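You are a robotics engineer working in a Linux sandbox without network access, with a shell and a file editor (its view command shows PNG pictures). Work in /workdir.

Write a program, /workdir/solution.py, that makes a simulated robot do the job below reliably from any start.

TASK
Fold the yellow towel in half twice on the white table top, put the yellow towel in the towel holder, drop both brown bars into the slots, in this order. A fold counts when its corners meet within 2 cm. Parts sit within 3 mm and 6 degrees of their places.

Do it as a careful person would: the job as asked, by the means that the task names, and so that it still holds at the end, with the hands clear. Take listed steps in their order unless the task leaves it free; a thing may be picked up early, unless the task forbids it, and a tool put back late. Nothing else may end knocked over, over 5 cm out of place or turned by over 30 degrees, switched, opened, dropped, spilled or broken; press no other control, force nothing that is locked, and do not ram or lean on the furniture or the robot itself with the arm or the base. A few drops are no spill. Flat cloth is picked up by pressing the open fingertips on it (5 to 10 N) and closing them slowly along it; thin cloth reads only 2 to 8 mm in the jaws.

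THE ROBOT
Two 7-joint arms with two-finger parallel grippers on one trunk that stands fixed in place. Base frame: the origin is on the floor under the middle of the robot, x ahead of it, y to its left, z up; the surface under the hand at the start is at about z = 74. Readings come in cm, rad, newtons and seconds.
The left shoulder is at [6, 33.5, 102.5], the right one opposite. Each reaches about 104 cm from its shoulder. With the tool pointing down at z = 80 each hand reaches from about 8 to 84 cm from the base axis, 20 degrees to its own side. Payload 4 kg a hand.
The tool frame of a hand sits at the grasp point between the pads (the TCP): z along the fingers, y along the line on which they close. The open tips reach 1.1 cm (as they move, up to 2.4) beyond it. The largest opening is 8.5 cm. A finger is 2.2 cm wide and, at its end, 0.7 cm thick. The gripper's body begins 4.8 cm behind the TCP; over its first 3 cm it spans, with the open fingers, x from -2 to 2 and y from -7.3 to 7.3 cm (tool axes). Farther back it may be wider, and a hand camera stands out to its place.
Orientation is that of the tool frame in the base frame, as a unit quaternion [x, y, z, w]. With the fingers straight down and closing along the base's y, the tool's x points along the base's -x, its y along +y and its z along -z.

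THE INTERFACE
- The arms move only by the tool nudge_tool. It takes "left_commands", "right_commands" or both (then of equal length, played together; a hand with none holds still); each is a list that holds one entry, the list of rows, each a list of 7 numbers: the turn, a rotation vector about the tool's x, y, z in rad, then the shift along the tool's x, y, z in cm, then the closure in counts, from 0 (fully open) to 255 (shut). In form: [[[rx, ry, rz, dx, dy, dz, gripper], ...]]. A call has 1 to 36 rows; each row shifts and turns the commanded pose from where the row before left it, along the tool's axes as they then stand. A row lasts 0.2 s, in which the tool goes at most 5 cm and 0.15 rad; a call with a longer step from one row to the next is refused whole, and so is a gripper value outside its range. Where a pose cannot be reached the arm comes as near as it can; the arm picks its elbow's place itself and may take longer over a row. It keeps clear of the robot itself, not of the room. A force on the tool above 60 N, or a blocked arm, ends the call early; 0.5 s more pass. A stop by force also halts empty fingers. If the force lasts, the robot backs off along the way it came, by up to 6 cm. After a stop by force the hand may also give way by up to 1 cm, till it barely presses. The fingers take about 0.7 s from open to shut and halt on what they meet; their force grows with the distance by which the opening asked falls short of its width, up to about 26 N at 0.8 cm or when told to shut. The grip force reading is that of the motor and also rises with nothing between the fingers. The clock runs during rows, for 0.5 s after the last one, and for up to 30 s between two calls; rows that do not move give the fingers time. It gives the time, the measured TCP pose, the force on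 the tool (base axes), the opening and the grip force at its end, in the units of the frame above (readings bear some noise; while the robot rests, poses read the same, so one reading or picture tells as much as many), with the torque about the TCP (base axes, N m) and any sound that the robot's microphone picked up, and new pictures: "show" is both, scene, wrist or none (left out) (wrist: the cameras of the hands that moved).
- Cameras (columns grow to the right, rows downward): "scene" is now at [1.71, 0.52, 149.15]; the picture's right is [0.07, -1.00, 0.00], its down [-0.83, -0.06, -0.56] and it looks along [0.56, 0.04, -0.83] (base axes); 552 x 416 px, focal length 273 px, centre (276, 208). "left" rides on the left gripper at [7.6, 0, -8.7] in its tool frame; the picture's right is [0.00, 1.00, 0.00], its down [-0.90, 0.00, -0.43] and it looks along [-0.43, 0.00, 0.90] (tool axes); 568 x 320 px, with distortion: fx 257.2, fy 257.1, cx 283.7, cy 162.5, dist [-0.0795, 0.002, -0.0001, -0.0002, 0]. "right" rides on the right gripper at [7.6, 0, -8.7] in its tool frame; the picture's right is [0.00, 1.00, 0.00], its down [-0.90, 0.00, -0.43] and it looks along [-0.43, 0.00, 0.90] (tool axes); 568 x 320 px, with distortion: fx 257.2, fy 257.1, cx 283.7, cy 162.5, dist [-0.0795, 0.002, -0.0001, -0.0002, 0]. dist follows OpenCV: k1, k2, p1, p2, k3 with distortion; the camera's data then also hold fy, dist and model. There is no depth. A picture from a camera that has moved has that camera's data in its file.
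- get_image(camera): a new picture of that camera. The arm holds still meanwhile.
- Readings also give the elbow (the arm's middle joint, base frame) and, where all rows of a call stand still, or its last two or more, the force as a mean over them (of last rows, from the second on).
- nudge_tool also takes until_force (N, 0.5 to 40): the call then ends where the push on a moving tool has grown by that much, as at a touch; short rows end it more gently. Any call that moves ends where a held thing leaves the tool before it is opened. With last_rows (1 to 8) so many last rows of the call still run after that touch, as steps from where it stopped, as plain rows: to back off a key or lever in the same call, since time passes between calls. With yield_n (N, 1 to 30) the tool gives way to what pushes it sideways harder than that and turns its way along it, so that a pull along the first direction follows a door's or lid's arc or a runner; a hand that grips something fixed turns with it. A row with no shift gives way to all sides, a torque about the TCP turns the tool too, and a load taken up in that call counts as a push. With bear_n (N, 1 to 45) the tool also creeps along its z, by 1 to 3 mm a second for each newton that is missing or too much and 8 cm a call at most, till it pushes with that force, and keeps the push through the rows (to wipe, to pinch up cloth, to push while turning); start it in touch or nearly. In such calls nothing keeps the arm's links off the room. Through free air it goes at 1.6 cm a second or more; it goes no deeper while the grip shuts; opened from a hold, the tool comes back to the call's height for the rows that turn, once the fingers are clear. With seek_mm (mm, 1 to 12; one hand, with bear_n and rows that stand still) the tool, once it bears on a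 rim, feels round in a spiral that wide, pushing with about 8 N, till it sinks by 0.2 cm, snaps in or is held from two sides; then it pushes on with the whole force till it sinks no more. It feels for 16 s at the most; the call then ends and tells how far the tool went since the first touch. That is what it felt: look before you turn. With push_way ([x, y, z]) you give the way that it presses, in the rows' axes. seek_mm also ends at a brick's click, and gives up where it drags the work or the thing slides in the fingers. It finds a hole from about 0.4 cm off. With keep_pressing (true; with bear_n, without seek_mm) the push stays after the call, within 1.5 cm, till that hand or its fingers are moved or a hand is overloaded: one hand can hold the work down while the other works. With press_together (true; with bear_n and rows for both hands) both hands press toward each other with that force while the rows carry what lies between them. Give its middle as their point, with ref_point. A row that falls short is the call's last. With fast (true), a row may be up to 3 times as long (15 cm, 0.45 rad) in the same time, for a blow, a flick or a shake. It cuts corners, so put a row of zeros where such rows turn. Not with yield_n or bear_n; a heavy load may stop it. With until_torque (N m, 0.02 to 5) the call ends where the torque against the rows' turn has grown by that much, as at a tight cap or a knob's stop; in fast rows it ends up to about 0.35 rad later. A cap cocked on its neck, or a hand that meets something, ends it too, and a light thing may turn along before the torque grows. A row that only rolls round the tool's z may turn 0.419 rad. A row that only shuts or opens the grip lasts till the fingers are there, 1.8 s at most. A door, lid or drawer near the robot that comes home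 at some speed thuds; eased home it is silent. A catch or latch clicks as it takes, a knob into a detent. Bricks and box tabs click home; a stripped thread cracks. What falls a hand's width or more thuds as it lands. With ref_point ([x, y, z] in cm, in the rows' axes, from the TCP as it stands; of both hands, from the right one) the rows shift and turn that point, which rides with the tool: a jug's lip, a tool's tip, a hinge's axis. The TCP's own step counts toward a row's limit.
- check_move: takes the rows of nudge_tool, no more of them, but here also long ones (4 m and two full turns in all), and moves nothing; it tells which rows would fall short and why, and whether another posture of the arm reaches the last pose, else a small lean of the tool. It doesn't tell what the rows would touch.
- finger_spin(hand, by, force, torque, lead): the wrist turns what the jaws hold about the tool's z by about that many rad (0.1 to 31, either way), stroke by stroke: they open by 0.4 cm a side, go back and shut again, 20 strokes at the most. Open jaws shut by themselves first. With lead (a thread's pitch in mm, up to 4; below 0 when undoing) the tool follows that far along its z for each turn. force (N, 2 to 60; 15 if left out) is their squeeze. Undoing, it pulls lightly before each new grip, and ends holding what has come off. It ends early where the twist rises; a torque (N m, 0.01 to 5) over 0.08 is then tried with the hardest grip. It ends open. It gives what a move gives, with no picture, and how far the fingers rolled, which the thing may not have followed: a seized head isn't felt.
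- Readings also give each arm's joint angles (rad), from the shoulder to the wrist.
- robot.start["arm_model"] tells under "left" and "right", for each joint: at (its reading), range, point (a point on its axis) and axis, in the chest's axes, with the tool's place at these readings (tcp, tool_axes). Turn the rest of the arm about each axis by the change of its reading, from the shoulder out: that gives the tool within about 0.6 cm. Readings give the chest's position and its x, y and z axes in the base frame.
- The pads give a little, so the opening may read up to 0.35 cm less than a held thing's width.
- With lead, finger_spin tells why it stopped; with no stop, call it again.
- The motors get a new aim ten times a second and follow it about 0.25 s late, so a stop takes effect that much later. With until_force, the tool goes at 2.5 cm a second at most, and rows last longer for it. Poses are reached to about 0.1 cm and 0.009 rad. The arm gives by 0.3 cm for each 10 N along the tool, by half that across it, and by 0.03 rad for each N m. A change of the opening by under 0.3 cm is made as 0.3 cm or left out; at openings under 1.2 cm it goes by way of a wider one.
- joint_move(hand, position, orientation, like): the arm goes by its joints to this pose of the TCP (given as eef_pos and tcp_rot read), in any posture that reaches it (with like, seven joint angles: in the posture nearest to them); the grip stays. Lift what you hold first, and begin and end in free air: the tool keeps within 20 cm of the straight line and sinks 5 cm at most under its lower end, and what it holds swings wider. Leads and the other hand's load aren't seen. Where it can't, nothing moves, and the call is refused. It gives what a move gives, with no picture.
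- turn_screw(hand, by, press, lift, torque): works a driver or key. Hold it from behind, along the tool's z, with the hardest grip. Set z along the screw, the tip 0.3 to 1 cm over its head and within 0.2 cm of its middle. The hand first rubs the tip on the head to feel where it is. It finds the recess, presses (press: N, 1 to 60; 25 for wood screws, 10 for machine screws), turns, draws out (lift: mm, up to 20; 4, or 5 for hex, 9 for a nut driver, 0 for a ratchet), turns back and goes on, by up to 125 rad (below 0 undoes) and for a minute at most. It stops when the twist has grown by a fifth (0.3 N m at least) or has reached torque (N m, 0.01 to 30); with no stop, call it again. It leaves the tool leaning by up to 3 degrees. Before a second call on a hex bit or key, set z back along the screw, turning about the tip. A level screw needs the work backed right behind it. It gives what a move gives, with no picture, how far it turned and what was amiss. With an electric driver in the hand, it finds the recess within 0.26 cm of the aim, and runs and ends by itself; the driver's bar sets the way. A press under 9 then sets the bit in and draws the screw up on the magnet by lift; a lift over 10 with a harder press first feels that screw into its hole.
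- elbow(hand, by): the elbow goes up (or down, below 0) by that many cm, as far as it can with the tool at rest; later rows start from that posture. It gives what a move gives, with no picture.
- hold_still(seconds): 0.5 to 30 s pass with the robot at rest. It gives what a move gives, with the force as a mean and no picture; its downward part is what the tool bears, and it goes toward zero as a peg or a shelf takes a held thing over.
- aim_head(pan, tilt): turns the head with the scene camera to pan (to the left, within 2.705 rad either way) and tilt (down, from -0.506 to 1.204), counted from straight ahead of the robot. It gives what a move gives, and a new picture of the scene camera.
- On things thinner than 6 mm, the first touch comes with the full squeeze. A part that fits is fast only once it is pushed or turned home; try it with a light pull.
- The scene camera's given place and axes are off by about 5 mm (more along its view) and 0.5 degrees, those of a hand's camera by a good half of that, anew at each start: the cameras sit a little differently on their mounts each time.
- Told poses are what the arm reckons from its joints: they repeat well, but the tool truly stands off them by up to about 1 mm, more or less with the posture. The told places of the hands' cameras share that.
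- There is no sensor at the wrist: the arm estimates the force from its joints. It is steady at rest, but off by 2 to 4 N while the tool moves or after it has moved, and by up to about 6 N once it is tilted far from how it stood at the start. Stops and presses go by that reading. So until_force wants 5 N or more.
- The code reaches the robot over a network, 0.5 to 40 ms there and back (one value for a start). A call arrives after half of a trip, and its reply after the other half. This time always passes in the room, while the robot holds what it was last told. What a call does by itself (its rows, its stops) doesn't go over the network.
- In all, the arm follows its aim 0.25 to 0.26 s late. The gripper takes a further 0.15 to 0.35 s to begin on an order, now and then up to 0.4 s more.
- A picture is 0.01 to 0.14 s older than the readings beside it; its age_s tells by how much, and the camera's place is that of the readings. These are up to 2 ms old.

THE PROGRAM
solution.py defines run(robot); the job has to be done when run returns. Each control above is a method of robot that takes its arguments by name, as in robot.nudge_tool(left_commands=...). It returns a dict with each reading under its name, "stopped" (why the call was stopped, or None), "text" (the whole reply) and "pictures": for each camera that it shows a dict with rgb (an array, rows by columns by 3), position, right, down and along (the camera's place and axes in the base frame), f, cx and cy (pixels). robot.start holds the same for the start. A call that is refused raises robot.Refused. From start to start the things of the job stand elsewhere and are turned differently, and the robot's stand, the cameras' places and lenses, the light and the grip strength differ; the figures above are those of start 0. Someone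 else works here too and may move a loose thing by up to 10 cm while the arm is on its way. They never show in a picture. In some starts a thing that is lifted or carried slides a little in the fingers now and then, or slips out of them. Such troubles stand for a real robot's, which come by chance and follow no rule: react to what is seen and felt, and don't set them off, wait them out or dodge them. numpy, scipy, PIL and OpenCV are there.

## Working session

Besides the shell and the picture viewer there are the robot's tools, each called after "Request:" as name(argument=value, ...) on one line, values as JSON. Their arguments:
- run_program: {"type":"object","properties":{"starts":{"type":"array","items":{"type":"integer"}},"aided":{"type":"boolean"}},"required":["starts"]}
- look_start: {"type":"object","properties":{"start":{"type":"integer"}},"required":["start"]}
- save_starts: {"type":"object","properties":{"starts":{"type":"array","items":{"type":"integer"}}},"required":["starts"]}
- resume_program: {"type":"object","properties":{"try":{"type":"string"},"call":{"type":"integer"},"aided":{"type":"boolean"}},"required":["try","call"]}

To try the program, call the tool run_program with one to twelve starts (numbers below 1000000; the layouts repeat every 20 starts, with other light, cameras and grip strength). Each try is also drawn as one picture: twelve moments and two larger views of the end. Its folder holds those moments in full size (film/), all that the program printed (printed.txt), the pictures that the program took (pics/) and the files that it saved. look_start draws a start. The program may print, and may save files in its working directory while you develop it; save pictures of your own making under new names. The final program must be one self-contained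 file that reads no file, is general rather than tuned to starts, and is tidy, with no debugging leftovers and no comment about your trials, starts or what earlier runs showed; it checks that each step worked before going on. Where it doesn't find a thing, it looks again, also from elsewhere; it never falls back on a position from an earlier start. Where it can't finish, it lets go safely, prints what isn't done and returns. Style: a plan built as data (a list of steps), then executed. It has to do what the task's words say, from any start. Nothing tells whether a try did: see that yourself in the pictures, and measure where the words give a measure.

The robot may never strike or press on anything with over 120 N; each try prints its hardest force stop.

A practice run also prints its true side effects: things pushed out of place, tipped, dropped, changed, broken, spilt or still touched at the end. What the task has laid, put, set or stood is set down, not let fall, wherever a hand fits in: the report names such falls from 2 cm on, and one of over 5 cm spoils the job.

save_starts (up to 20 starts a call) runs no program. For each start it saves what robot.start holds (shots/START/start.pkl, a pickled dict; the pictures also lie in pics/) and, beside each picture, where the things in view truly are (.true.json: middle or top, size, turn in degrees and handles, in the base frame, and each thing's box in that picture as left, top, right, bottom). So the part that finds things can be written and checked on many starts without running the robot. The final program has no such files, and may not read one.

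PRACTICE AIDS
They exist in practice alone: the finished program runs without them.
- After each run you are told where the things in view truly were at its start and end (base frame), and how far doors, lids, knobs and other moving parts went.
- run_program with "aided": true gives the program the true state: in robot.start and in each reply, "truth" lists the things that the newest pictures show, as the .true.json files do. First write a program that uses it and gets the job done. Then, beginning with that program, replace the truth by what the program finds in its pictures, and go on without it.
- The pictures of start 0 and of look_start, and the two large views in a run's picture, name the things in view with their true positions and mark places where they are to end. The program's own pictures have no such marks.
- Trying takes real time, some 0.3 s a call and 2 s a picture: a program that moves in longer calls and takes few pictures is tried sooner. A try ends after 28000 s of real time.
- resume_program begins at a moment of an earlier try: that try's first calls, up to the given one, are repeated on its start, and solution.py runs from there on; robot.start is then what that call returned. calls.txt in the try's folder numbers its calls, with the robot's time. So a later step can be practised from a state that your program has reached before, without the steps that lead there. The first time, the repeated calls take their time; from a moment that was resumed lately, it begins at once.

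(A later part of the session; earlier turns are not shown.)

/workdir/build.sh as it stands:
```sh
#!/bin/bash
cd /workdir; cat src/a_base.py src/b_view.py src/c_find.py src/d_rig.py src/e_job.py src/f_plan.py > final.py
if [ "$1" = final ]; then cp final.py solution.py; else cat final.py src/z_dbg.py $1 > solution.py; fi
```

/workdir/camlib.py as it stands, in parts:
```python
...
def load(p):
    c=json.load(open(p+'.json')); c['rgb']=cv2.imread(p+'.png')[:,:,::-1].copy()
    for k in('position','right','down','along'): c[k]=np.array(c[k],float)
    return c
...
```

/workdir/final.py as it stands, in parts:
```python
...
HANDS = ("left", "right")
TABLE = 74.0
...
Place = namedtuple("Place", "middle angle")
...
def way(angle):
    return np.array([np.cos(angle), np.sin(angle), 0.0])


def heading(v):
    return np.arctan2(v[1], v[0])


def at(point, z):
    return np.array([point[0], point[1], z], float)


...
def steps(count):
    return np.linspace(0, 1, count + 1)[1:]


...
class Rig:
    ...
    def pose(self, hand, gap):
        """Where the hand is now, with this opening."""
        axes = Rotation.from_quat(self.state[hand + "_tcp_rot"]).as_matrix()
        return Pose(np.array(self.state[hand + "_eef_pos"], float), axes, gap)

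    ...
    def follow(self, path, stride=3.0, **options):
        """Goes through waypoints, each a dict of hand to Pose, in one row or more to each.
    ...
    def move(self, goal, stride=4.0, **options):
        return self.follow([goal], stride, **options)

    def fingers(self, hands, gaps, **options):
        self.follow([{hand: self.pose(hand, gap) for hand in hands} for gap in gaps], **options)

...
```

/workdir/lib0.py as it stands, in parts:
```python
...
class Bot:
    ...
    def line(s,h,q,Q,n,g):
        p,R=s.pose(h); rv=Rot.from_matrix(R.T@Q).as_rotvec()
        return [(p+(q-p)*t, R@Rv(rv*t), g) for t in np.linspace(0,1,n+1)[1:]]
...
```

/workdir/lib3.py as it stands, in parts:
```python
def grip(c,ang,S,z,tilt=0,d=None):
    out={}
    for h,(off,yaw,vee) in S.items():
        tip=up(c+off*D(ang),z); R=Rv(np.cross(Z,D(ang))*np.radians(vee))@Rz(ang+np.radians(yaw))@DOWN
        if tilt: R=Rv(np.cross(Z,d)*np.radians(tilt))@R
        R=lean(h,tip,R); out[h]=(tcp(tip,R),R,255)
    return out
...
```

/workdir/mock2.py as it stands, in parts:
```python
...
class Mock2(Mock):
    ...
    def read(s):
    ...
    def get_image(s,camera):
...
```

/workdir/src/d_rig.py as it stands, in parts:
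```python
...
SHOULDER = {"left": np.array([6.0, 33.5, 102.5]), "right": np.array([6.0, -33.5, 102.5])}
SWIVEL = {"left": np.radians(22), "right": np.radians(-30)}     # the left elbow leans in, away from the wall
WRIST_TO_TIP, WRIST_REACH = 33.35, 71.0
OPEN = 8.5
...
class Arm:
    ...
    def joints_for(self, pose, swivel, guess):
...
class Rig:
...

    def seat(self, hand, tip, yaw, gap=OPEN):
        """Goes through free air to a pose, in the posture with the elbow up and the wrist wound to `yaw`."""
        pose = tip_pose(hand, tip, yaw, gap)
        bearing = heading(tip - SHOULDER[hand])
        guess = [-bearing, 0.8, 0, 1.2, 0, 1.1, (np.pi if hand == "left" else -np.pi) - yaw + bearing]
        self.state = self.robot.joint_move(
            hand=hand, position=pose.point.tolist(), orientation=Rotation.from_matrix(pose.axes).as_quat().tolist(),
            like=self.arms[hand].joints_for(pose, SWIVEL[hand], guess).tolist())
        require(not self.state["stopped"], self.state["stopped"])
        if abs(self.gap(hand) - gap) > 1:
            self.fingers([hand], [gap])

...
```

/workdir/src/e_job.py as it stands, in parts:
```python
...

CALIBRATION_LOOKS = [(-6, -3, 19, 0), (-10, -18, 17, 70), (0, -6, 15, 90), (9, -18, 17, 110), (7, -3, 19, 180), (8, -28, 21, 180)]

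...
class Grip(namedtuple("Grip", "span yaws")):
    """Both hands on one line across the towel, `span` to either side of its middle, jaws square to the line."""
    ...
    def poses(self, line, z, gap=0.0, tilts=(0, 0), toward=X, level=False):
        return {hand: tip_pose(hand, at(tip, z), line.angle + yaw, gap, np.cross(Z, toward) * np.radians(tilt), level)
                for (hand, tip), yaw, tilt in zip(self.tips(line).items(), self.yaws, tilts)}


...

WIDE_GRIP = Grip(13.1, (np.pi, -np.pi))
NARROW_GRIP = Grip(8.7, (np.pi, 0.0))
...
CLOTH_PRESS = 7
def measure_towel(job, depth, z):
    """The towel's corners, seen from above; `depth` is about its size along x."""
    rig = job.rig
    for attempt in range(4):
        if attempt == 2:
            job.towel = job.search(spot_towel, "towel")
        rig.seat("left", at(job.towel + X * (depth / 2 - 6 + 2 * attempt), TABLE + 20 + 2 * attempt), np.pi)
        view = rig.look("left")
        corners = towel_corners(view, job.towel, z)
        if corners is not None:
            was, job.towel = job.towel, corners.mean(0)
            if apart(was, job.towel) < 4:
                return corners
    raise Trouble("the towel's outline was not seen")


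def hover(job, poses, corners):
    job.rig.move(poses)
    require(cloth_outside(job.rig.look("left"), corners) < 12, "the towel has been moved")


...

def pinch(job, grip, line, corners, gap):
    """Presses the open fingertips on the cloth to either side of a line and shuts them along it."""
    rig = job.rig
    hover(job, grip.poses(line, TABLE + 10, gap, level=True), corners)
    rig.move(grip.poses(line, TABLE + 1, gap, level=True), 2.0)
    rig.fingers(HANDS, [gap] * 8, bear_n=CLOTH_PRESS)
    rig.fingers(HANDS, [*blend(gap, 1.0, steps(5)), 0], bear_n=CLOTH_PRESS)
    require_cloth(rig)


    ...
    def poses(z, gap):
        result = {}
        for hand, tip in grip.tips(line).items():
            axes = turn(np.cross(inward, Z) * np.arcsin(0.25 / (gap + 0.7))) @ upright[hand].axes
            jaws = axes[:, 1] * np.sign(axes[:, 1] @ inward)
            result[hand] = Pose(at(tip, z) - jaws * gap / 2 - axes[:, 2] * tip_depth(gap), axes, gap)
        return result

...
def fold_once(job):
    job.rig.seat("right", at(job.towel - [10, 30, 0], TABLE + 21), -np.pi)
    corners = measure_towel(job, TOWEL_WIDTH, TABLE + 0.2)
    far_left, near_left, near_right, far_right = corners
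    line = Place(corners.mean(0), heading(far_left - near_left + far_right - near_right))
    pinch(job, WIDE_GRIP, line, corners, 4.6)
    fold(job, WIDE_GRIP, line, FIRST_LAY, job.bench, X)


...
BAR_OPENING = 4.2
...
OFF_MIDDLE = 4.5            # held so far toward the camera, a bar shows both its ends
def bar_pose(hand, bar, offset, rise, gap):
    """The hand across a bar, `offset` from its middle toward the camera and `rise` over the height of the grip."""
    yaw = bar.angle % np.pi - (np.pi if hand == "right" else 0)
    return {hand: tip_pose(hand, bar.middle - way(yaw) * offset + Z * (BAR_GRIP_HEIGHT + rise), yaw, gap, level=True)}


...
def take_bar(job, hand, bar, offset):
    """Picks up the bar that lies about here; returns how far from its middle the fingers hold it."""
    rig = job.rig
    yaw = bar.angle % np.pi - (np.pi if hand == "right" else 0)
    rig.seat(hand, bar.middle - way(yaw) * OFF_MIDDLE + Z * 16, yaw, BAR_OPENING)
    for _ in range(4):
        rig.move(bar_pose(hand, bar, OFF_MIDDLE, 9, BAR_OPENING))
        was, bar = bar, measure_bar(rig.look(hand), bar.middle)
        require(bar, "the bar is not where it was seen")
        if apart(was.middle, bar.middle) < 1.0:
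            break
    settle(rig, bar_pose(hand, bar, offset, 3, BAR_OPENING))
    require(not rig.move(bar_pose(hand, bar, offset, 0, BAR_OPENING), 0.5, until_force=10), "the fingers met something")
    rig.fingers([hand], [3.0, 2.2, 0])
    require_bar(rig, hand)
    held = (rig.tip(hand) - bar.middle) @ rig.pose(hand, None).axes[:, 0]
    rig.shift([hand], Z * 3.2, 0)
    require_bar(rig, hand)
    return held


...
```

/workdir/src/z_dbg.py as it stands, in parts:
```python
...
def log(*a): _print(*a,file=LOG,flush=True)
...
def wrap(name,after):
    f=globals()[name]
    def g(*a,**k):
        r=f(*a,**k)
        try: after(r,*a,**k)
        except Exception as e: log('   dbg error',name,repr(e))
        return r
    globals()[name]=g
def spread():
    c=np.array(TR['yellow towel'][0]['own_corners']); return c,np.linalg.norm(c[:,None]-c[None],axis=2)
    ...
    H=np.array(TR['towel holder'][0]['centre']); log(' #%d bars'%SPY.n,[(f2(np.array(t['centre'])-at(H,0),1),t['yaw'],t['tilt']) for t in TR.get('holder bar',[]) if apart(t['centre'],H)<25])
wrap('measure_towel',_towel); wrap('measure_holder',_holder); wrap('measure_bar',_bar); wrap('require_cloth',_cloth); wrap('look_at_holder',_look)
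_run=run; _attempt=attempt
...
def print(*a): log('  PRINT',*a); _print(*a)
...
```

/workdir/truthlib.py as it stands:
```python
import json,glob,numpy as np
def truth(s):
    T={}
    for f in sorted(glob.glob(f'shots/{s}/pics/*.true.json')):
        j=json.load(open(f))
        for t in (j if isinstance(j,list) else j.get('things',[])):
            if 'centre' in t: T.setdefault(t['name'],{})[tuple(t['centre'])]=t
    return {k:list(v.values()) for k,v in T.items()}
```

```bash
cd /workdir && python3 - <<'EOF'
s=open('src/d_rig.py').read()
s=s.replace('''        bearing = heading(tip - SHOULDER[hand])
        guess = [-bearing, 0.8, 0, 1.2, 0, 1.1, (np.pi if hand == "left" else -np.pi) - yaw + bearing]
''','''        bearing, side = heading(tip - SHOULDER[hand]), np.sign(SHOULDER[hand][1])
        guess = [-side * bearing, 0.8, 0, 1.2, 0, 1.1, np.pi - side * (yaw - bearing)]
''')
open('src/d_rig.py','w').write(s)
EOF
./build.sh; python3 -c "
import pickle,numpy as np
r=pickle.load(open('shots/0/start.pkl','rb'))
for h in('left','right'): print(np.round(r['arm_model'][h]['axis'],2).tolist())"
python3 mock2.py 0 1 2 3 4 5 6 7 8 9 10 11 12 13 14 15 16 17 18 19 2>&1 | grep -v Done
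```

```text
[[0.0, 0.0, -1.0], [-0.06, 1.0, 0.0], [0.39, 0.02, 0.92], [0.38, 0.9, -0.19], [0.9, -0.41, -0.16], [0.42, 0.91, -0.0], [-0.0, -0.0, -1.0]]
[[0.0, 0.0, 1.0], [0.26, 0.97, 0.0], [-0.5, 0.13, -0.85], [-0.47, 0.79, 0.4], [-0.77, -0.59, 0.26], [-0.61, 0.79, -0.0], [-0.0, -0.0, 1.0]]
set a bar into the far slots: a hand fell short of its pose
set a bar into the far slots: a hand fell short of its pose
set a bar into the far slots: the bar was not found
set a bar into the far slots: the bar was not found
Not done: set a bar into the far slots; set a bar into the near slots
0 [59.  35.5] t 234 calls 191 [[14.89, -2.35, -5.35], [14.31, -3.01, -5.56]] fold_once[c11 ey-3 r6:0.3 t18] fold_twice[c8 ey-1 r6:0.3 t10] stow_towel[c11 ey3 r4:0.4 t47] slot_bar[c25 ey23 l4:-0.5 t59]
1 [39.  30.5] t 220 calls 179 [[5.81, -0.16, 2.49], [-5.79, -0.28, 2.49]] survey[c40 ey13 l4:0.4 t3] fold_twice[c11 ey3 r6:0.4 t10] check_stowed[c13 ey11 l4:0.5 t20] slot_bar[c26 ey11 r7:0.5 t3] slot_bar[c26 ey11 l4:0.2 t3]
2 [39.  35.5] t 232 calls 195 [[-5.44, -0.32, 2.49], [5.74, -0.24, 2.49]] survey[c41 ey9 l4:0.3 t2] fold_twice[c11 ey1 r6:0.5 t10] slot_bar[c26 ey9 l4:0.2 t2] slot_bar[c30 ey10 l4:0.2 t7]
3 [54.  40.5] t 229 calls 187 [[-5.51, -0.23, 2.49], [5.55, -0.31, 2.49]] fold_twice[c8 ey-4 r6:0.3 t10] stow_towel[c10 ey3 r4:0.4 t50]
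4 [44.  30.5] t 224 calls 179 [[5.79, -0.2, 2.49], [-5.81, -0.46, 2.49]] survey[c41 ey12 r7:0.5 t1] fold_twice[c11 ey2 r6:0.4 t10] check_stowed[c14 ey10 l4:0.7 t20] slot_bar[c26 ey10 r4:0.4 t1] slot_bar[c26 ey10 r4:0.3 t2]
5 [49.  40.5] t 220 calls 182 [[5.8, -0.37, 2.49], [-5.8, -0.01, 2.49]] fold_twice[c10 ey-2 r6:0.4 t10] stow_towel[c12 ey3 r4:0.5 t46]
6 [49.  35.5] t 220 calls 179 [[5.79, -0.49, 2.49], [-5.81, -0.91, 2.49]] survey[c41 ey8 l7:0.3 t0] fold_twice[c10 ey-0 r6:0.4 t10]
7 [54.  25.5] t 233 calls 195 [[-5.44, -0.31, 2.49], [5.71, -0.03, 2.49]] survey[c38 ey13 l6:0.5 t19] fold_twice[c11 ey3 l4:0.4 t10] check_stowed[c16 ey10 r6:0.8 t20] slot_bar[c25 ey13 l6:0.7 t3] slot_bar[c26 ey13 r7:0.3 t3]
8 [44.  30.5] t 221 calls 179 [[5.8, -0.07, 2.49], [-5.8, -0.2, 2.49]] survey[c41 ey12 r7:0.4 t2] fold_twice[c11 ey2 r6:0.4 t10] check_stowed[c14 ey10 l4:0.7 t20] slot_bar[c25 ey10 r4:0.5 t1] slot_bar[c25 ey10 l4:0.3 t3]
9 [44.  30.5] t 232 calls 195 [[-5.41, -0.27, 2.49], [5.78, -0.21, 2.49]] survey[c37 ey12 r7:0.4 t20] fold_twice[c11 ey2 r6:0.4 t10] check_stowed[c14 ey10 l4:0.7 t20] slot_bar[c25 ey12 r4:0.3 t1] slot_bar[c29 ey12 l4:0.4 t5]
10 [49.  25.5] t 219 calls 179 [[5.8, -0.11, 2.49], [-5.79, -0.13, 2.49]] survey[c39 ey14 r7:0.4 t3] fold_twice[c11 ey4 l6:0.4 t10] stow_towel[c13 ey8 l6:0.4 t38] check_stowed[c15 ey11 r6:0.8 t20] slot_bar[c25 ey11 r4:0.6 t1] slot_bar[c25 ey11 l4:0.5 t1]
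11 [54.  35.5] t 221 calls 182 [[5.8, -0.02, 2.49], [-5.8, -0.1, 2.49]] fold_twice[c9 ey-1 r6:0.4 t10] stow_towel[c12 ey3 r4:0.5 t43]
12 [54.  40.5] t 233 calls 198 [[-5.45, -0.3, 2.49], [5.69, -0.1, 2.49]] fold_twice[c9 ey-3 r6:0.4 t10] stow_towel[c11 ey3 r4:0.4 t50]
13 [49.  30.5] t 225 calls 179 [[5.79, -0.22, 2.49], [-5.8, -0.13, 2.49]] survey[c37 ey12 l7:0.5 t1] fold_twice[c11 ey2 r6:0.5 t10] check_stowed[c15 ey9 r6:0.8 t20] slot_bar[c25 ey9 r4:0.5 t1] slot_bar[c25 ey9 l4:0.5 t3]
14 [49.  35.5] t 230 calls 191 [[5.8, -0.36, 2.49], [-5.79, -0.47, 2.49]] survey[c39 ey8 l7:0.3 t1] fold_twice[c10 ey-0 r6:0.5 t10]
15 [49.  40.5] t 231 calls 195 [[-5.45, -0.3, 2.49], [5.7, -0.25, 2.49]] fold_twice[c9 ey-2 r6:0.3 t10] stow_towel[c11 ey3 r4:0.5 t46]
16 [44.  35.5] t 220 calls 179 [[5.81, -0.12, 2.49], [-5.79, -0.18, 2.49]] survey[c41 ey9 l7:0.3 t2] fold_twice[c10 ey0 r6:0.4 t10]
17 [44.  35.5] t 231 calls 195 [[-5.48, -0.25, 2.49], [5.61, 0.1, 2.49]] survey[c35 ey9 l7:0.4 t1] fold_twice[c9 ey-1 r6:0.4 t10] stow_towel[c12 ey3 l6:0.6 t38] slot_bar[c26 ey9 l4:0.3 t5] slot_bar[c31 ey9 l4:0.3 t6]
18 [39.  40.5] t 221 calls 182 [[5.81, -0.12, 2.49], [-5.79, -0.13, 2.49]] fold_twice[c10 ey-2 r6:0.4 t10]
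19 [54.  30.5] t 220 calls 179 [[5.79, -0.1, 2.49], [-5.81, -0.15, 2.49]] survey[c42 ey11 l7:0.4 t1] fold_twice[c10 ey2 r6:0.4 t10] check_stowed[c16 ey8 r6:0.8 t20] slot_bar[c25 ey8 r7:0.4 t4] slot_bar[c25 ey8 r6:0.6 t4]
```

```bash
cd /workdir && python3 - <<'EOF'
s=open('src/d_rig.py').read()
s=s.replace('''SWIVEL = {"left": np.radians(22), "right": np.radians(-30)}     # the left elbow leans in, away from the wall
''','''# The left elbow leans in, away from the wall, except where it must make room for the right arm.
SWIVEL = {"left": np.radians(-22), "right": np.radians(-30)}
SWIVEL_OUT = np.radians(22)
''')
s=s.replace("def seat(self, hand, tip, yaw, gap=OPEN):","def seat(self, hand, tip, yaw, gap=OPEN, swivel=None):").replace("joints_for(pose, SWIVEL[hand], guess)","joints_for(pose, swivel or SWIVEL[hand], guess)")
open('src/d_rig.py','w').write(s)
s=open('src/e_job.py').read()
s=s.replace('''        rig.seat("left", at(job.towel + X * (depth / 2 - 6 + 2 * attempt), TABLE + 20 + 2 * attempt), np.pi)''','''        tip = at(job.towel + [depth / 2 - 6 + 2 * attempt, 3, 0], TABLE + 20 + 2 * attempt)
        rig.seat("left", tip, np.pi, swivel=SWIVEL_OUT)''')
open('src/e_job.py','w').write(s)
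EOF
cat > src/x1.py <<'EOF'

_mh=measure_holder
def measure_holder(view,near):
    r=_mh(view,near)
    if 'slots' in TAG[0]:
        t=TR['towel holder'][0]; return Place(at(t['centre'],TABLE),np.radians((t['yaw']+45)%90-45))
    return r
EOF
./build.sh src/x1.py; python3 mock2.py 0 2>&1 | tail -1;  tail -n +28 log.txt | cut -c1-200 | head -30; python3 mock2.py 1 2 3 7 10 18 2>&1 | grep -v Done
```

```text
0 [59.  35.5] t 225 calls 179 [[5.8, -0.12, 2.49], [-5.8, -0.32, 2.49]] survey[c41 ey-1 l7:-0.1 t1] fold_once[c11 ey-4 r6:0.3 t18] fold_twice[c8 ey-2 r6:0.3 t10] stow_towel[c10 ey3 l6:0.4 t47]
 #82 holder ('[0.02,0.01]', '-0.09', np.float64(0.0))
 #82 bars []
 #82 stowed M 25.8 mid [0.0,1.0] top 0
#82 t=120 set a bar into the far slots
 #89 bar [-0.02,0.0] -0.0
 #105 bar [0.01,0.12] -0.1
 #117 holder None
 #130 holder ('[0.01,-0.0]', '0.01', np.float64(0.0))
 #130 bars [('[5.8,-0.1,79.5]', np.float64(-90.0), 0)]
#130 t=170 set a bar into the near slots
 #137 bar [-0.01,0.0] -0.0
 #153 bar [0.01,0.32] -0.0
 #165 holder None
 #178 holder ('[0.01,-0.0]', '0.02', np.float64(0.0))
 #178 bars [('[5.8,-0.1,79.5]', np.float64(-90.0), 0), ('[-5.8,-0.3,79.5]', np.float64(-90.0), 0)]
  PRINT Done.
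1 [39.  30.5] t 220 calls 179 [[5.8, -0.14, 2.49], [-5.8, -0.28, 2.49]] survey[c35 ey5 l7:-0.1 t12] fold_twice[c11 ey3 r6:0.4 t10]
2 [39.  35.5] t 220 calls 179 [[5.8, -0.33, 2.49], [-5.8, -0.17, 2.49]] survey[c38 ey1 l7:-0.1 t9] fold_twice[c11 ey1 r6:0.5 t10] slot_bar[c26 ey-4 l4:0.1 t3]
3 [54.  40.5] t 225 calls 179 [[5.8, -0.29, 2.49], [-5.8, -0.15, 2.49]] survey[c36 ey1 l7:-0.1 t3] fold_twice[c9 ey-2 r6:0.4 t10] stow_towel[c11 ey3 r4:0.4 t50]
7 [54.  25.5] t 221 calls 179 [[5.8, -0.15, 2.49], [-5.8, -0.17, 2.49]] survey[c38 ey2 l7:-0.1 t19] fold_twice[c11 ey4 l4:0.4 t10]
10 [49.  25.5] t 219 calls 179 [[5.8, -0.11, 2.49], [-5.8, -0.11, 2.49]] survey[c39 ey-0 l7:-0.1 t1] fold_twice[c11 ey4 l6:0.4 t10] stow_towel[c13 ey8 l6:0.4 t38]
18 [39.  40.5] t 221 calls 182 [[5.8, -0.12, 2.49], [-5.8, -0.12, 2.49]] survey[c41 ey7 l7:-0.2 t5] fold_twice[c10 ey-1 r6:0.4 t10] slot_bar[c26 ey-4 l4:0.1 t2]
```

```bash
cd /workdir && python3 - <<'EOF'
s=open('src/e_job.py').read()
s=s.replace("[(-6, -3, 19, 0), (-10, -18, 17, 70)","[(-7, -6, 19, 30), (-10, -18, 17, 70)")
s=s.replace("rig.move(bar_pose(hand, bar, OFF_MIDDLE, 9, BAR_OPENING))","rig.move(bar_pose(hand, bar, OFF_MIDDLE + 2, 9, BAR_OPENING))")
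s=s.replace('''def pinch(job, grip, line, corners, gap):
    """Presses the open fingertips on the cloth to either side of a line and shuts them along it."""
    rig = job.rig
    hover(job, grip.poses(line, TABLE + 10, gap, level=True), corners)
    rig.move(grip.poses(line, TABLE + 1, gap, level=True), 2.0)
    rig.fingers(HANDS, [gap] * 8, bear_n=CLOTH_PRESS)
''','''def pinch(job, grip, line, corners, gap, slack=0.0):
    """Presses the open fingertips on the cloth to either side of a line and shuts them along it.

    Before they shut, the hands draw apart by `slack` each, which smooths the cloth between them.
    """
    rig = job.rig
    landing = grip._replace(span=grip.span - slack)
    hover(job, landing.poses(line, TABLE + 10, gap, level=True), corners)
    rig.move(landing.poses(line, TABLE + 1, gap, level=True), 2.0)
    rig.fingers(HANDS, [gap] * 8, bear_n=CLOTH_PRESS)
    if slack:
        now = {hand: rig.pose(hand, gap) for hand in HANDS}
        rig.follow([{hand: p._replace(point=p.point + side * share * slack * way(line.angle))
                     for (hand, p), side in zip(now.items(), (1, -1))} for share in steps(4)], bear_n=CLOTH_PRESS)
''')
s=s.replace("pinch(job, WIDE_GRIP, line, corners, 4.6)","pinch(job, WIDE_GRIP, line, corners, 4.6, slack=0.45)").replace("Grip(13.1,","Grip(13.5,")
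open('src/e_job.py','w').write(s)
s=open('src/z_dbg.py').read()
s=s.replace("wrap('measure_towel'","""def _pinch(r,job,*a,**k):
    job.rig.robot.get_image(camera='right'); c,d=spread(); log('   #%d pinched far %.1f near %.1f left %.1f right %.1f'%(SPY.n,d[0,3],d[1,2],d[0,1],d[3,2]))
wrap('pinch',_pinch)
wrap('measure_towel'""")
open('src/z_dbg.py','w').write(s)
EOF
./build.sh src/x1.py; python3 mock2.py 0 1 18 2>&1 | grep -v Done
```

```text
0 [59.  35.5] t 226 calls 182 [[5.8, -0.41, 2.49], [-5.8, -0.41, 2.49]] fold_once[c11 ey-4 r6:0.3 t18] fold_twice[c8 ey-2 r6:0.3 t10] stow_towel[c10 ey3 l6:0.4 t47]
1 [39.  30.5] t 221 calls 182 [[5.8, -0.4, 2.49], [-5.8, -0.25, 2.49]] fold_twice[c11 ey3 r6:0.4 t10]
18 [39.  40.5] t 221 calls 185 [[5.8, -0.35, 2.49], [-5.8, -0.51, 2.49]] survey[c25 ey7 l7:-0.0 t21] fold_twice[c10 ey-1 r6:0.4 t10] slot_bar[c26 ey-4 l4:0.1 t2]
```

Request:
run_program(starts=[0,2,3,5,7,10,13,14,16,17,18,19], aided=true)

```text
start 0: the program ran to its end; ended at 88 s after 69 calls; force stops 0; side effects: none; picture: runs/014_start0/film.png
truly, at the start (base frame, cm): yellow towel middle [60.0, -1.5, 74.1], its own corners [[74.6, 19.3, 74.1], [45.4, 19.3, 74.1], [45.4, -22.1, 74.1], [74.7, -22.4, 74.1]], 99% lying open; white table top top [73.5, -21.5, 74.0], turned 90.0 degrees; towel holder top [59.0, 35.5, 74.8], turned 90.0 degrees; holder bar middle [58.5, -27.9, 75.0], turned -179.0 degrees; holder bar middle [60.3, -37.7, 75.0], turned 179.0 degrees; towel holder middle [59.0, 35.5, 77.0], turned -90.0 degrees; teal mailer left inner wall middle [53.5, -43.8, 74.1], turned to 0.0 degrees (shut 90.0, open 0.0); teal mailer left wall top middle [53.5, -46.7, 74.1], turned to 0.0 degrees (shut 90.0, open 0.0); teal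 mailer left outer wall middle [53.5, -49.7, 74.1], turned to -0.0 degrees (shut 90.0, open 0.0); teal mailer left front ear middle [45.6, -50.4, 74.1], turned to -0.0 degrees (shut 90.0, open 0.0); teal mailer left back ear middle [61.4, -50.4, 74.1], turned to 0.0 degrees (shut 90.0, open 0.0); teal mailer left lid wing middle [69.6, -51.6, 74.1], turned to 0.0 degrees (shut 90.0, open 0.0)
truly, at the end (base frame, cm): yellow towel middle [60.0, -1.5, 74.1], its own corners [[74.6, 19.3, 74.1], [45.4, 19.3, 74.1], [45.4, -22.1, 74.1], [74.7, -22.4, 74.1]], 99% lying open; white table top top [73.5, -21.5, 74.0], turned 90.0 degrees; towel holder top [59.0, 35.5, 74.8], turned 90.0 degrees; holder bar middle [58.5, -27.9, 75.0], turned -179.0 degrees; holder bar middle [60.3, -37.7, 75.0], turned 179.0 degrees; teal mailer left inner wall middle [53.5, -43.8, 74.1], turned to 0.0 degrees (shut 90.0, open 0.0); teal mailer left wall top middle [53.5, -46.7, 74.1], turned to 0.0 degrees (shut 90.0, open 0.0); teal mailer left outer wall middle [53.5, -49.7, 74.1], turned to -0.0 degrees (shut 90.0, open 0.0); teal mailer left front ear middle [45.6, -50.4, 74.1], turned to -0.0 degrees (shut 90.0, open 0.0); teal mailer left back ear middle [61.4, -50.4, 74.1], turned to 0.0 degrees (shut 90.0, open 0.0); teal mailer left lid wing middle [69.6, -51.6, 74.1], turned to 0.0 degrees (shut 90.0, open 0.0); teal mailer middle [53.5, -61.0, 74.1], turned -90.0 degrees; teal mailer front wall middle [45.5, -61.0, 74.1], turned to 0.0 degrees (shut 90.0, open 0.0); towel holder middle [59.0, 35.5, 77.0], turned -90.0 degrees; teal mailer back wall middle [61.6, -61.0, 74.1], turned to -0.0 degrees (shut 90.0, open 0.0); teal mailer lid middle [69.5, -61.0, 74.1], turned to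 -0.0 degrees (shut 90.0, open 0.0)
truly, parts that move: teal mailer left inner wall turns from 90 (shut) to 0 (open) degrees: 0 at the start, 0 to 0 on the way, 0 at the end; teal mailer left wall top turns from 90 (shut) to 0 (open) degrees: 0 at the start, 0 to 0 on the way, 0 at the end; teal mailer left outer wall turns from 90 (shut) to 0 (open) degrees: -0 at the start, -0 to -0 on the way, -0 at the end; teal mailer left front ear turns from 90 (shut) to 0 (open) degrees: -0 at the start, -0 to -0 on the way, -0 at the end; teal mailer left back ear turns from 90 (shut) to 0 (open) degrees: 0 at the start, 0 to 0 on the way, 0 at the end; teal mailer left lid wing turns from 90 (shut) to 0 (open) degrees: 0 at the start, 0 to 0 on the way, 0 at the end; teal mailer front wall turns from 90 (shut) to 0 (open) degrees: 0 at the start, 0 to 0 on the way, 0 at the end; teal mailer back wall turns from 90 (shut) to 0 (open) degrees: -0 at the start, -0 to -0 on the way, -0 at the end
find the towel and the holder: the holder did not show in the same place in all looks
find the towel and the holder: the holder did not show in the same place in all looks
find the towel and the holder: the holder did not show in the same place in all looks
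Not done: find the towel and the holder; fold the towel in half; fold the towel in half again; put the towel in the holder; see that the towel is in the holder; set a bar into the far slots; set a bar into the near slots

start 2: the program ran to its end; ended at 241 s after 123 calls; force stops 0; side effects: none; picture: runs/014_start2/film.png
truly, at the start (base frame, cm): yellow towel middle [40.0, -1.5, 74.1], its own corners [[54.6, 19.3, 74.1], [25.4, 19.3, 74.1], [25.4, -22.1, 74.1], [54.7, -22.4, 74.1]], 99% lying open; white table top top [53.5, -21.5, 74.0], turned 90.0 degrees; towel holder top [39.0, 35.5, 74.8], turned 90.0 degrees; holder bar middle [54.0, -26.9, 75.0], turned -176.0 degrees; holder bar middle [37.5, -38.5, 75.0], turned 171.0 degrees; towel holder middle [39.0, 35.5, 77.0], turned -90.0 degrees; teal mailer left inner wall middle [33.5, -43.8, 74.1], turned to 0.0 degrees (shut 90.0, open 0.0); teal mailer left wall top middle [33.5, -46.8, 74.1], turned to 0.0 degrees (shut 90.0, open 0.0); teal mailer left back ear middle [41.4, -50.4, 74.1], turned to 0.0 degrees (shut 90.0, open 0.0); teal mailer left lid wing middle [49.6, -51.6, 74.1], turned to 0.0 degrees (shut 90.0, open 0.0); teal mailer left outer wall middle [33.5, -49.7, 74.1], turned to -0.0 degrees (shut 90.0, open 0.0)
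truly, at the end (base frame, cm): yellow towel middle [42.5, 38.6, 75.9], its own corners [[30.1, 44.8, 75.1], [30.8, 43.9, 74.9], [46.2, 40.7, 74.9], [45.4, 40.9, 74.9]], 26% lying open; white table top top [53.5, -21.5, 74.0], turned 90.0 degrees; towel holder top [39.0, 35.5, 74.8], turned 90.0 degrees; holder bar middle [46.4, -4.7, 74.9], turned -90.0 degrees; holder bar middle [37.5, -38.5, 75.0], turned 171.0 degrees; towel holder middle [39.0, 35.5, 77.0], turned -90.0 degrees
truly, parts that move: teal mailer left inner wall turns from 90 (shut) to 0 (open) degrees: 0 at the start, 0 to 0 on the way, 0 at the end; teal mailer left wall top turns from 90 (shut) to 0 (open) degrees: 0 at the start, 0 to 0 on the way, 0 at the end; teal mailer left back ear turns from 90 (shut) to 0 (open) degrees: 0 at the start, 0 to 0 on the way, 0 at the end; teal mailer left lid wing turns from 90 (shut) to 0 (open) degrees: 0 at the start, 0 to 0 on the way, 0 at the end; teal mailer left outer wall turns from 90 (shut) to 0 (open) degrees: -0 at the start, -0 to -0 on the way, -0 at the end; teal mailer left front ear turns from 90 (shut) to 0 (open) degrees: -0 at the start, -0 to -0 on the way, -0 at the end; teal mailer front wall turns from 90 (shut) to 0 (open) degrees: 0 at the start, 0 to 0 on the way, 0 at the end; teal mailer back wall turns from 90 (shut) to 0 (open) degrees: -0 at the start, -0 to -0 on the way, -0 at the end
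set a bar into the far slots: stopped in row 9 (right hand): the held thing left the tool; the commanded pose is now the measured one
set a bar into the far slots: stopped in row 13 (right hand): the held thing left the tool; the commanded pose is now the measured one
set a bar into the far slots: it found no way there; nothing moved
set a bar into the far slots: it found no way there; nothing moved
Not done: set a bar into the far slots; set a bar into the near slots

start 3: the program ran to its end; ended at 417 s after 240 calls; force stops 0; side effects: none; picture: runs/014_start3/film.png
truly, at the start (base frame, cm): yellow towel middle [60.8, 4.1, 74.1], its own corners [[71.4, 27.3, 74.1], [42.6, 21.9, 74.1], [50.2, -18.8, 74.1], [79.0, -13.7, 74.1]], 100% lying open; white table top top [68.5, -16.5, 74.0], turned 90.0 degrees; towel holder top [54.0, 40.5, 74.8], turned 90.0 degrees; holder bar middle [55.6, -23.9, 75.0], turned 179.0 degrees; holder bar middle [51.8, -32.0, 75.0], turned 176.0 degrees; towel holder middle [54.0, 40.5, 77.0], turned -90.0 degrees; teal mailer left inner wall middle [48.5, -38.8, 74.1], turned to 0.0 degrees (shut 90.0, open 0.0); teal mailer left wall top middle [48.5, -41.7, 74.1], turned to 0.0 degrees (shut 90.0, open 0.0); teal mailer left outer wall middle [48.5, -44.7, 74.1], turned to -0.0 degrees (shut 90.0, open 0.0); teal mailer left front ear middle [40.6, -45.4, 74.1], turned to -0.0 degrees (shut 90.0, open 0.0)
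truly, at the end (base frame, cm): yellow towel middle [57.6, 43.5, 75.9], its own corners [[44.9, 49.7, 74.9], [46.7, 49.5, 74.9], [60.3, 45.7, 74.9], [59.5, 46.1, 74.9]], 28% lying open; white table top top [68.5, -16.5, 74.0], turned 90.0 degrees; towel holder top [54.2, 40.7, 74.8], turned 89.0 degrees; holder bar middle [59.4, 40.5, 80.4], turned 90.0 degrees; holder bar middle [48.5, 40.6, 80.3], turned 89.0 degrees; towel holder middle [54.2, 40.7, 77.0], turned -91.0 degrees; teal mailer front wall middle [40.5, -56.0, 74.1], turned to 0.0 degrees (shut 90.0, open 0.0); teal mailer right front ear middle [40.6, -66.6, 74.1], turned to -0.0 degrees (shut 90.0, open 0.0); teal mailer middle [48.5, -56.0, 74.1], turned -90.0 degrees; teal mailer left front ear middle [40.6, -45.4, 74.1], turned to -0.0 degrees (shut 90.0, open 0.0); teal mailer right outer wall middle [48.5, -67.2, 74.1], turned to -0.0 degrees (shut 90.0, open 0.0); teal mailer right wall top middle [48.5, -70.2, 74.1], turned to 0.0 degrees (shut 90.0, open 0.0); teal mailer left outer wall middle [48.5, -44.7, 74.1], turned to -0.0 degrees (shut 90.0, open 0.0); teal mailer right inner wall middle [48.5, -73.1, 74.1], turned to 0.0 degrees (shut 90.0, open 0.0); teal mailer left wall top middle [48.5, -41.7, 74.1], turned to 0.0 degrees (shut 90.0, open 0.0); teal mailer back wall middle [56.6, -56.0, 74.1], turned to -0.0 degrees (shut 90.0, open 0.0)
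truly, parts that move: teal mailer left inner wall turns from 90 (shut) to 0 (open) degrees: 0 at the start, 0 to 0 on the way, 0 at the end; teal mailer left wall top turns from 90 (shut) to 0 (open) degrees: 0 at the start, 0 to 0 on the way, 0 at the end; teal mailer left outer wall turns from 90 (shut) to 0 (open) degrees: -0 at the start, -0 to -0 on the way, -0 at the end; teal mailer left front ear turns from 90 (shut) to 0 (open) degrees: -0 at the start, -0 to -0 on the way, -0 at the end; teal mailer left back ear turns from 90 (shut) to 0 (open) degrees: 0 at the start, 0 to 0 on the way, 0 at the end; teal mailer left lid wing turns from 90 (shut) to 0 (open) degrees: 0 at the start, 0 to 0 on the way, 0 at the end; teal mailer back wall turns from 90 (shut) to 0 (open) degrees: -0 at the start, -0 to -0 on the way, -0 at the end; teal mailer front wall turns from 90 (shut) to 0 (open) degrees: 0 at the start, 0 to 0 on the way, 0 at the end
set a bar into the far slots: stopped in row 3 (left hand): the held thing left the tool; the commanded pose is now the measured one
set a bar into the far slots: stopped in row 6 (left hand): the held thing left the tool; the commanded pose is now the measured one
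set a bar into the near slots: stopped in row 3 (right hand): the held thing left the tool; the commanded pose is now the measured one
Done.

start 5: the program ran to its end; ended at 373 s after 221 calls; force stops 0; side effects: none; picture: runs/014_start5/film.png
truly, at the start (base frame, cm): yellow towel middle [50.0, 3.5, 74.1], its own corners [[64.7, 24.3, 74.1], [35.4, 24.3, 74.1], [35.3, -17.1, 74.1], [64.6, -17.4, 74.1]], 99% lying open; white table top top [63.5, -16.5, 74.0], turned 90.0 degrees; towel holder top [49.0, 40.5, 74.8], turned 90.0 degrees; holder bar middle [42.3, -20.3, 75.0], turned -175.0 degrees; holder bar middle [54.1, -27.4, 75.0], turned -167.0 degrees; towel holder middle [49.0, 40.5, 77.0], turned -90.0 degrees
truly, at the end (base frame, cm): yellow towel middle [53.7, 43.6, 76.1], its own corners [[38.2, 49.4, 74.9], [40.2, 49.7, 74.9], [49.9, 44.6, 74.9], [68.0, 41.8, 74.2]], 33% lying open; white table top top [63.5, -16.5, 74.0], turned 90.0 degrees; towel holder top [49.0, 40.5, 74.8], turned 90.0 degrees; holder bar middle [54.8, 40.6, 80.0], turned -90.0 degrees; holder bar middle [43.0, 40.6, 79.0], turned -90.0 degrees; teal mailer left front ear middle [35.6, -45.4, 74.1], turned to -0.0 degrees (shut 90.0, open 0.0); teal mailer left inner wall middle [43.5, -38.8, 74.1], turned to 0.0 degrees (shut 90.0, open 0.0); teal mailer left wall top middle [43.5, -41.8, 74.1], turned to 0.0 degrees (shut 90.0, open 0.0); teal mailer left outer wall middle [43.5, -44.7, 74.1], turned to -0.0 degrees (shut 90.0, open 0.0); teal mailer front wall middle [35.5, -56.0, 74.1], turned to 0.0 degrees (shut 90.0, open 0.0); teal mailer left back ear middle [51.4, -45.4, 74.1], turned to 0.0 degrees (shut 90.0, open 0.0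); teal mailer middle [43.5, -56.0, 74.1], turned -90.0 degrees; towel holder middle [49.0, 40.5, 77.0], turned -90.0 degrees; teal mailer back wall middle [51.6, -56.0, 74.1], turned to -0.0 degrees (shut 90.0, open 0.0); teal mailer right front ear middle [35.6, -66.6, 74.1], turned to -0.0 degrees (shut 90.0, open 0.0); teal mailer left lid wing middle [59.6, -46.6, 74.1], turned to 0.0 degrees (shut 90.0, open 0.0)
truly, parts that move: teal mailer left inner wall turns from 90 (shut) to 0 (open) degrees: 0 at the start, 0 to 0 on the way, 0 at the end; teal mailer left wall top turns from 90 (shut) to 0 (open) degrees: 0 at the start, 0 to 0 on the way, 0 at the end; teal mailer left outer wall turns from 90 (shut) to 0 (open) degrees: -0 at the start, -0 to -0 on the way, -0 at the end; teal mailer left front ear turns from 90 (shut) to 0 (open) degrees: -0 at the start, -0 to -0 on the way, -0 at the end; teal mailer left back ear turns from 90 (shut) to 0 (open) degrees: 0 at the start, 0 to 0 on the way, 0 at the end; teal mailer left lid wing turns from 90 (shut) to 0 (open) degrees: 0 at the start, 0 to 0 on the way, 0 at the end; teal mailer front wall turns from 90 (shut) to 0 (open) degrees: 0 at the start, 0 to 0 on the way, 0 at the end; teal mailer back wall turns from 90 (shut) to 0 (open) degrees: -0 at the start, -0 to -0 on the way, -0 at the end
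set a bar into the near slots: stopped in row 3 (left hand): it sank and bears again, or is held from two sides; the commanded pose is now the measured one
set a bar into the near slots: the bar is not where it was seen
set a bar into the near slots: the bar is not where it was seen
set a bar into the near slots: the bar is not where it was seen
Not done: set a bar into the near slots

start 7: the program ran to its end; ended at 371 s after 229 calls; force stops 0; side effects: none; picture: runs/014_start7/film.png
truly, at the start (base frame, cm): yellow towel middle [53.7, -10.5, 74.1], its own corners [[68.9, 9.9, 74.1], [39.7, 10.7, 74.1], [38.4, -30.7, 74.1], [67.7, -31.8, 74.1]], 100% lying open; white table top top [68.5, -31.5, 74.0], turned 90.0 degrees; towel holder top [54.0, 25.5, 74.8], turned 90.0 degrees; holder bar middle [57.7, -40.4, 75.0], turned -177.0 degrees; holder bar middle [55.8, -47.4, 75.0], turned -11.0 degrees; teal mailer left inner wall middle [48.5, -53.8, 74.1], turned to 0.0 degrees (shut 90.0, open 0.0); towel holder middle [54.0, 25.5, 77.0], turned -90.0 degrees; teal mailer left wall top middle [48.5, -56.7, 74.1], turned to 0.0 degrees (shut 90.0, open 0.0); teal mailer left outer wall middle [48.5, -59.7, 74.1], turned to -0.0 degrees (shut 90.0, open 0.0); teal mailer left back ear middle [56.4, -60.4, 74.1], turned to 0.0 degrees (shut 90.0, open 0.0); teal mailer left front ear middle [40.6, -60.4, 74.1], turned to -0.0 degrees (shut 90.0, open 0.0); teal mailer left lid wing middle [64.6, -61.6, 74.1], turned to 0.0 degrees (shut 90.0, open 0.0); teal mailer back wall middle [56.6, -71.0, 74.1], turned to -0.0 degrees (shut 90.0, open 0.0); teal mailer middle [48.5, -71.0, 74.1], turned -90.0 degrees; teal mailer lid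 middle [64.5, -71.0, 74.1], turned to -0.0 degrees (shut 90.0, open 0.0); teal mailer front wall middle [40.5, -71.0, 74.1], turned to 0.0 degrees (shut 90.0, open 0.0)
truly, at the end (base frame, cm): yellow towel middle [55.3, 30.9, 75.3], its own corners [[44.0, 37.1, 74.9], [46.0, 37.3, 74.9], [46.9, 38.9, 75.0], [45.4, 38.8, 74.9]], 28% lying open; white table top top [68.5, -31.5, 74.0], turned 90.0 degrees; towel holder top [54.3, 28.5, 74.8], turned 92.0 degrees; holder bar middle [60.3, 28.8, 79.0], turned -88.0 degrees; holder bar middle [60.1, 28.8, 81.0], turned -87.0 degrees; towel holder middle [54.3, 28.5, 77.0], turned -88.0 degrees; teal mailer left front ear middle [40.6, -60.4, 74.1], turned to -0.0 degrees (shut 90.0, open 0.0); teal mailer left inner wall middle [48.5, -53.8, 74.1], turned to 0.0 degrees (shut 90.0, open 0.0); teal mailer left wall top middle [48.5, -56.7, 74.1], turned to 0.0 degrees (shut 90.0, open 0.0); teal mailer left outer wall middle [48.5, -59.7, 74.1], turned to -0.0 degrees (shut 90.0, open 0.0); teal mailer front wall middle [40.5, -71.0, 74.1], turned to 0.0 degrees (shut 90.0, open 0.0); teal mailer left back ear middle [56.4, -60.4, 74.1], turned to 0.0 degrees (shut 90.0, open 0.0); teal mailer middle [48.5, -71.0, 74.1], turned -90.0 degrees; teal mailer back wall middle [56.6, -71.0, 74.1], turned to -0.0 degrees (shut 90.0, open 0.0); teal mailer right front ear middle [40.6, -81.6, 74.1], turned to -0.0 degrees (shut 90.0, open 0.0); teal mailer left lid wing middle [64.6, -61.6, 74.1], turned to 0.0 degrees (shut 90.0, open 0.0)
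truly, parts that move: teal mailer left inner wall turns from 90 (shut) to 0 (open) degrees: 0 at the start, 0 to 0 on the way, 0 at the end; teal mailer left wall top turns from 90 (shut) to 0 (open) degrees: 0 at the start, 0 to 0 on the way, 0 at the end; teal mailer left outer wall turns from 90 (shut) to 0 (open) degrees: -0 at the start, -0 to -0 on the way, -0 at the end; teal mailer left back ear turns from 90 (shut) to 0 (open) degrees: 0 at the start, 0 to 0 on the way, 0 at the end; teal mailer left front ear turns from 90 (shut) to 0 (open) degrees: -0 at the start, -0 to -0 on the way, -0 at the end; teal mailer left lid wing turns from 90 (shut) to 0 (open) degrees: 0 at the start, 0 to 0 on the way, 0 at the end; teal mailer back wall turns from 90 (shut) to 0 (open) degrees: -0 at the start, -0 to -0 on the way, -0 at the end; teal mailer lid turns from 90 (shut) to 0 (open) degrees: -0 at the start, -0 to -0 on the way, -0 at the end
set a bar into the far slots: stopped in row 3 (left hand): it sank and bears again, or is held from two sides; the commanded pose is now the measured one
set a bar into the near slots: the bar is not where it was seen
set a bar into the near slots: the bar is not where it was seen
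set a bar into the near slots: the bar is not where it was seen
set a bar into the near slots: the bar is not where it was seen
Not done: set a bar into the near slots

start 10: the program ran to its end; ended at 369 s after 231 calls; force stops 0; side effects: none; picture: runs/014_start10/film.png
truly, at the start (base frame, cm): yellow towel middle [49.3, -10.2, 74.1], its own corners [[62.6, 11.5, 74.1], [33.4, 9.6, 74.1], [36.0, -31.7, 74.1], [65.3, -30.1, 74.1]], 100% lying open; white table top top [63.5, -31.5, 74.0], turned 90.0 degrees; towel holder top [49.0, 25.5, 74.8], turned 90.0 degrees; holder bar middle [46.4, -37.8, 75.0], turned -172.0 degrees; holder bar middle [46.1, -45.5, 75.0], turned -175.0 degrees; towel holder middle [49.0, 25.5, 77.0], turned -90.0 degrees; teal mailer left inner wall middle [43.5, -53.8, 74.1], turned to 0.0 degrees (shut 90.0, open 0.0); teal mailer left wall top middle [43.5, -56.7, 74.1], turned to 0.0 degrees (shut 90.0, open 0.0); teal mailer left back ear middle [51.4, -60.4, 74.1], turned to 0.0 degrees (shut 90.0, open 0.0); teal mailer left outer wall middle [43.5, -59.7, 74.1], turned to -0.0 degrees (shut 90.0, open 0.0); teal mailer left lid wing middle [59.6, -61.6, 74.1], turned to 0.0 degrees (shut 90.0, open 0.0); teal mailer left front ear middle [35.6, -60.4, 74.1], turned to -0.0 degrees (shut 90.0, open 0.0)
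truly, at the end (base frame, cm): yellow towel middle [48.7, 27.9, 75.2], its own corners [[38.2, 34.7, 75.4], [38.8, 34.6, 74.9], [38.8, 34.6, 75.1], [38.7, 34.8, 75.2]], 25% lying open; towel holder top [48.9, 25.5, 74.8], turned 90.0 degrees; holder bar middle [54.8, 25.5, 79.0], turned -90.0 degrees; holder bar middle [42.9, 25.6, 79.0], turned -90.0 degrees; teal mailer left front ear middle [35.6, -60.4, 74.1], turned to -0.0 degrees (shut 90.0, open 0.0); teal mailer left wall top middle [43.5, -56.7, 74.1], turned to 0.0 degrees (shut 90.0, open 0.0); teal mailer left outer wall middle [43.5, -59.7, 74.1], turned to -0.0 degrees (shut 90.0, open 0.0); teal mailer left inner wall middle [43.5, -53.8, 74.1], turned to 0.0 degrees (shut 90.0, open 0.0); teal mailer front wall middle [35.5, -71.0, 74.1], turned to 0.0 degrees (shut 90.0, open 0.0); teal mailer middle [43.5, -71.0, 74.1], turned -90.0 degrees; teal mailer left back ear middle [51.4, -60.4, 74.1], turned to 0.0 degrees (shut 90.0, open 0.0); teal mailer back wall middle [51.6, -71.0, 74.1], turned to -0.0 degrees (shut 90.0, open 0.0); teal mailer right front ear middle [35.6, -81.6, 74.1], turned to -0.0 degrees (shut 90.0, open 0.0); teal mailer left lid wing middle [59.6, -61.6, 74.1], turned to 0.0 degrees (shut 90.0, open 0.0); teal mailer right outer wall middle [43.5, -82.2, 74.1], turned to -0.0 degrees (shut 90.0, open 0.0); teal mailer lid middle [59.5, -71.0, 74.1], turned to -0.0 degrees (shut 90.0, open 0.0)
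truly, parts that move: teal mailer left inner wall turns from 90 (shut) to 0 (open) degrees: 0 at the start, 0 to 0 on the way, 0 at the end; teal mailer left wall top turns from 90 (shut) to 0 (open) degrees: 0 at the start, 0 to 0 on the way, 0 at the end; teal mailer left back ear turns from 90 (shut) to 0 (open) degrees: 0 at the start, 0 to 0 on the way, 0 at the end; teal mailer left outer wall turns from 90 (shut) to 0 (open) degrees: -0 at the start, -0 to -0 on the way, -0 at the end; teal mailer left lid wing turns from 90 (shut) to 0 (open) degrees: 0 at the start, 0 to 0 on the way, 0 at the end; teal mailer left front ear turns from 90 (shut) to 0 (open) degrees: -0 at the start, -0 to -0 on the way, -0 at the end; teal mailer front wall turns from 90 (shut) to 0 (open) degrees: 0 at the start, 0 to 0 on the way, 0 at the end; teal mailer back wall turns from 90 (shut) to 0 (open) degrees: -0 at the start, -0 to -0 on the way, -0 at the end
set a bar into the far slots: stopped in row 3 (right hand): the held thing left the tool; the commanded pose is now the measured one
set a bar into the far slots: the bar is not in the fingers
set a bar into the near slots: stopped in row 3 (left hand): it sank and bears again, or is held from two sides; the commanded pose is now the measured one
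set a bar into the near slots: the bar is not where it was seen
set a bar into the near slots: the bar is not where it was seen
set a bar into the near slots: it found no way there; nothing moved
Not done: set a bar into the near slots

start 13: the program ran to its end; ended at 450 s after 284 calls; force stops 0; side effects: none; picture: runs/014_start13/film.png
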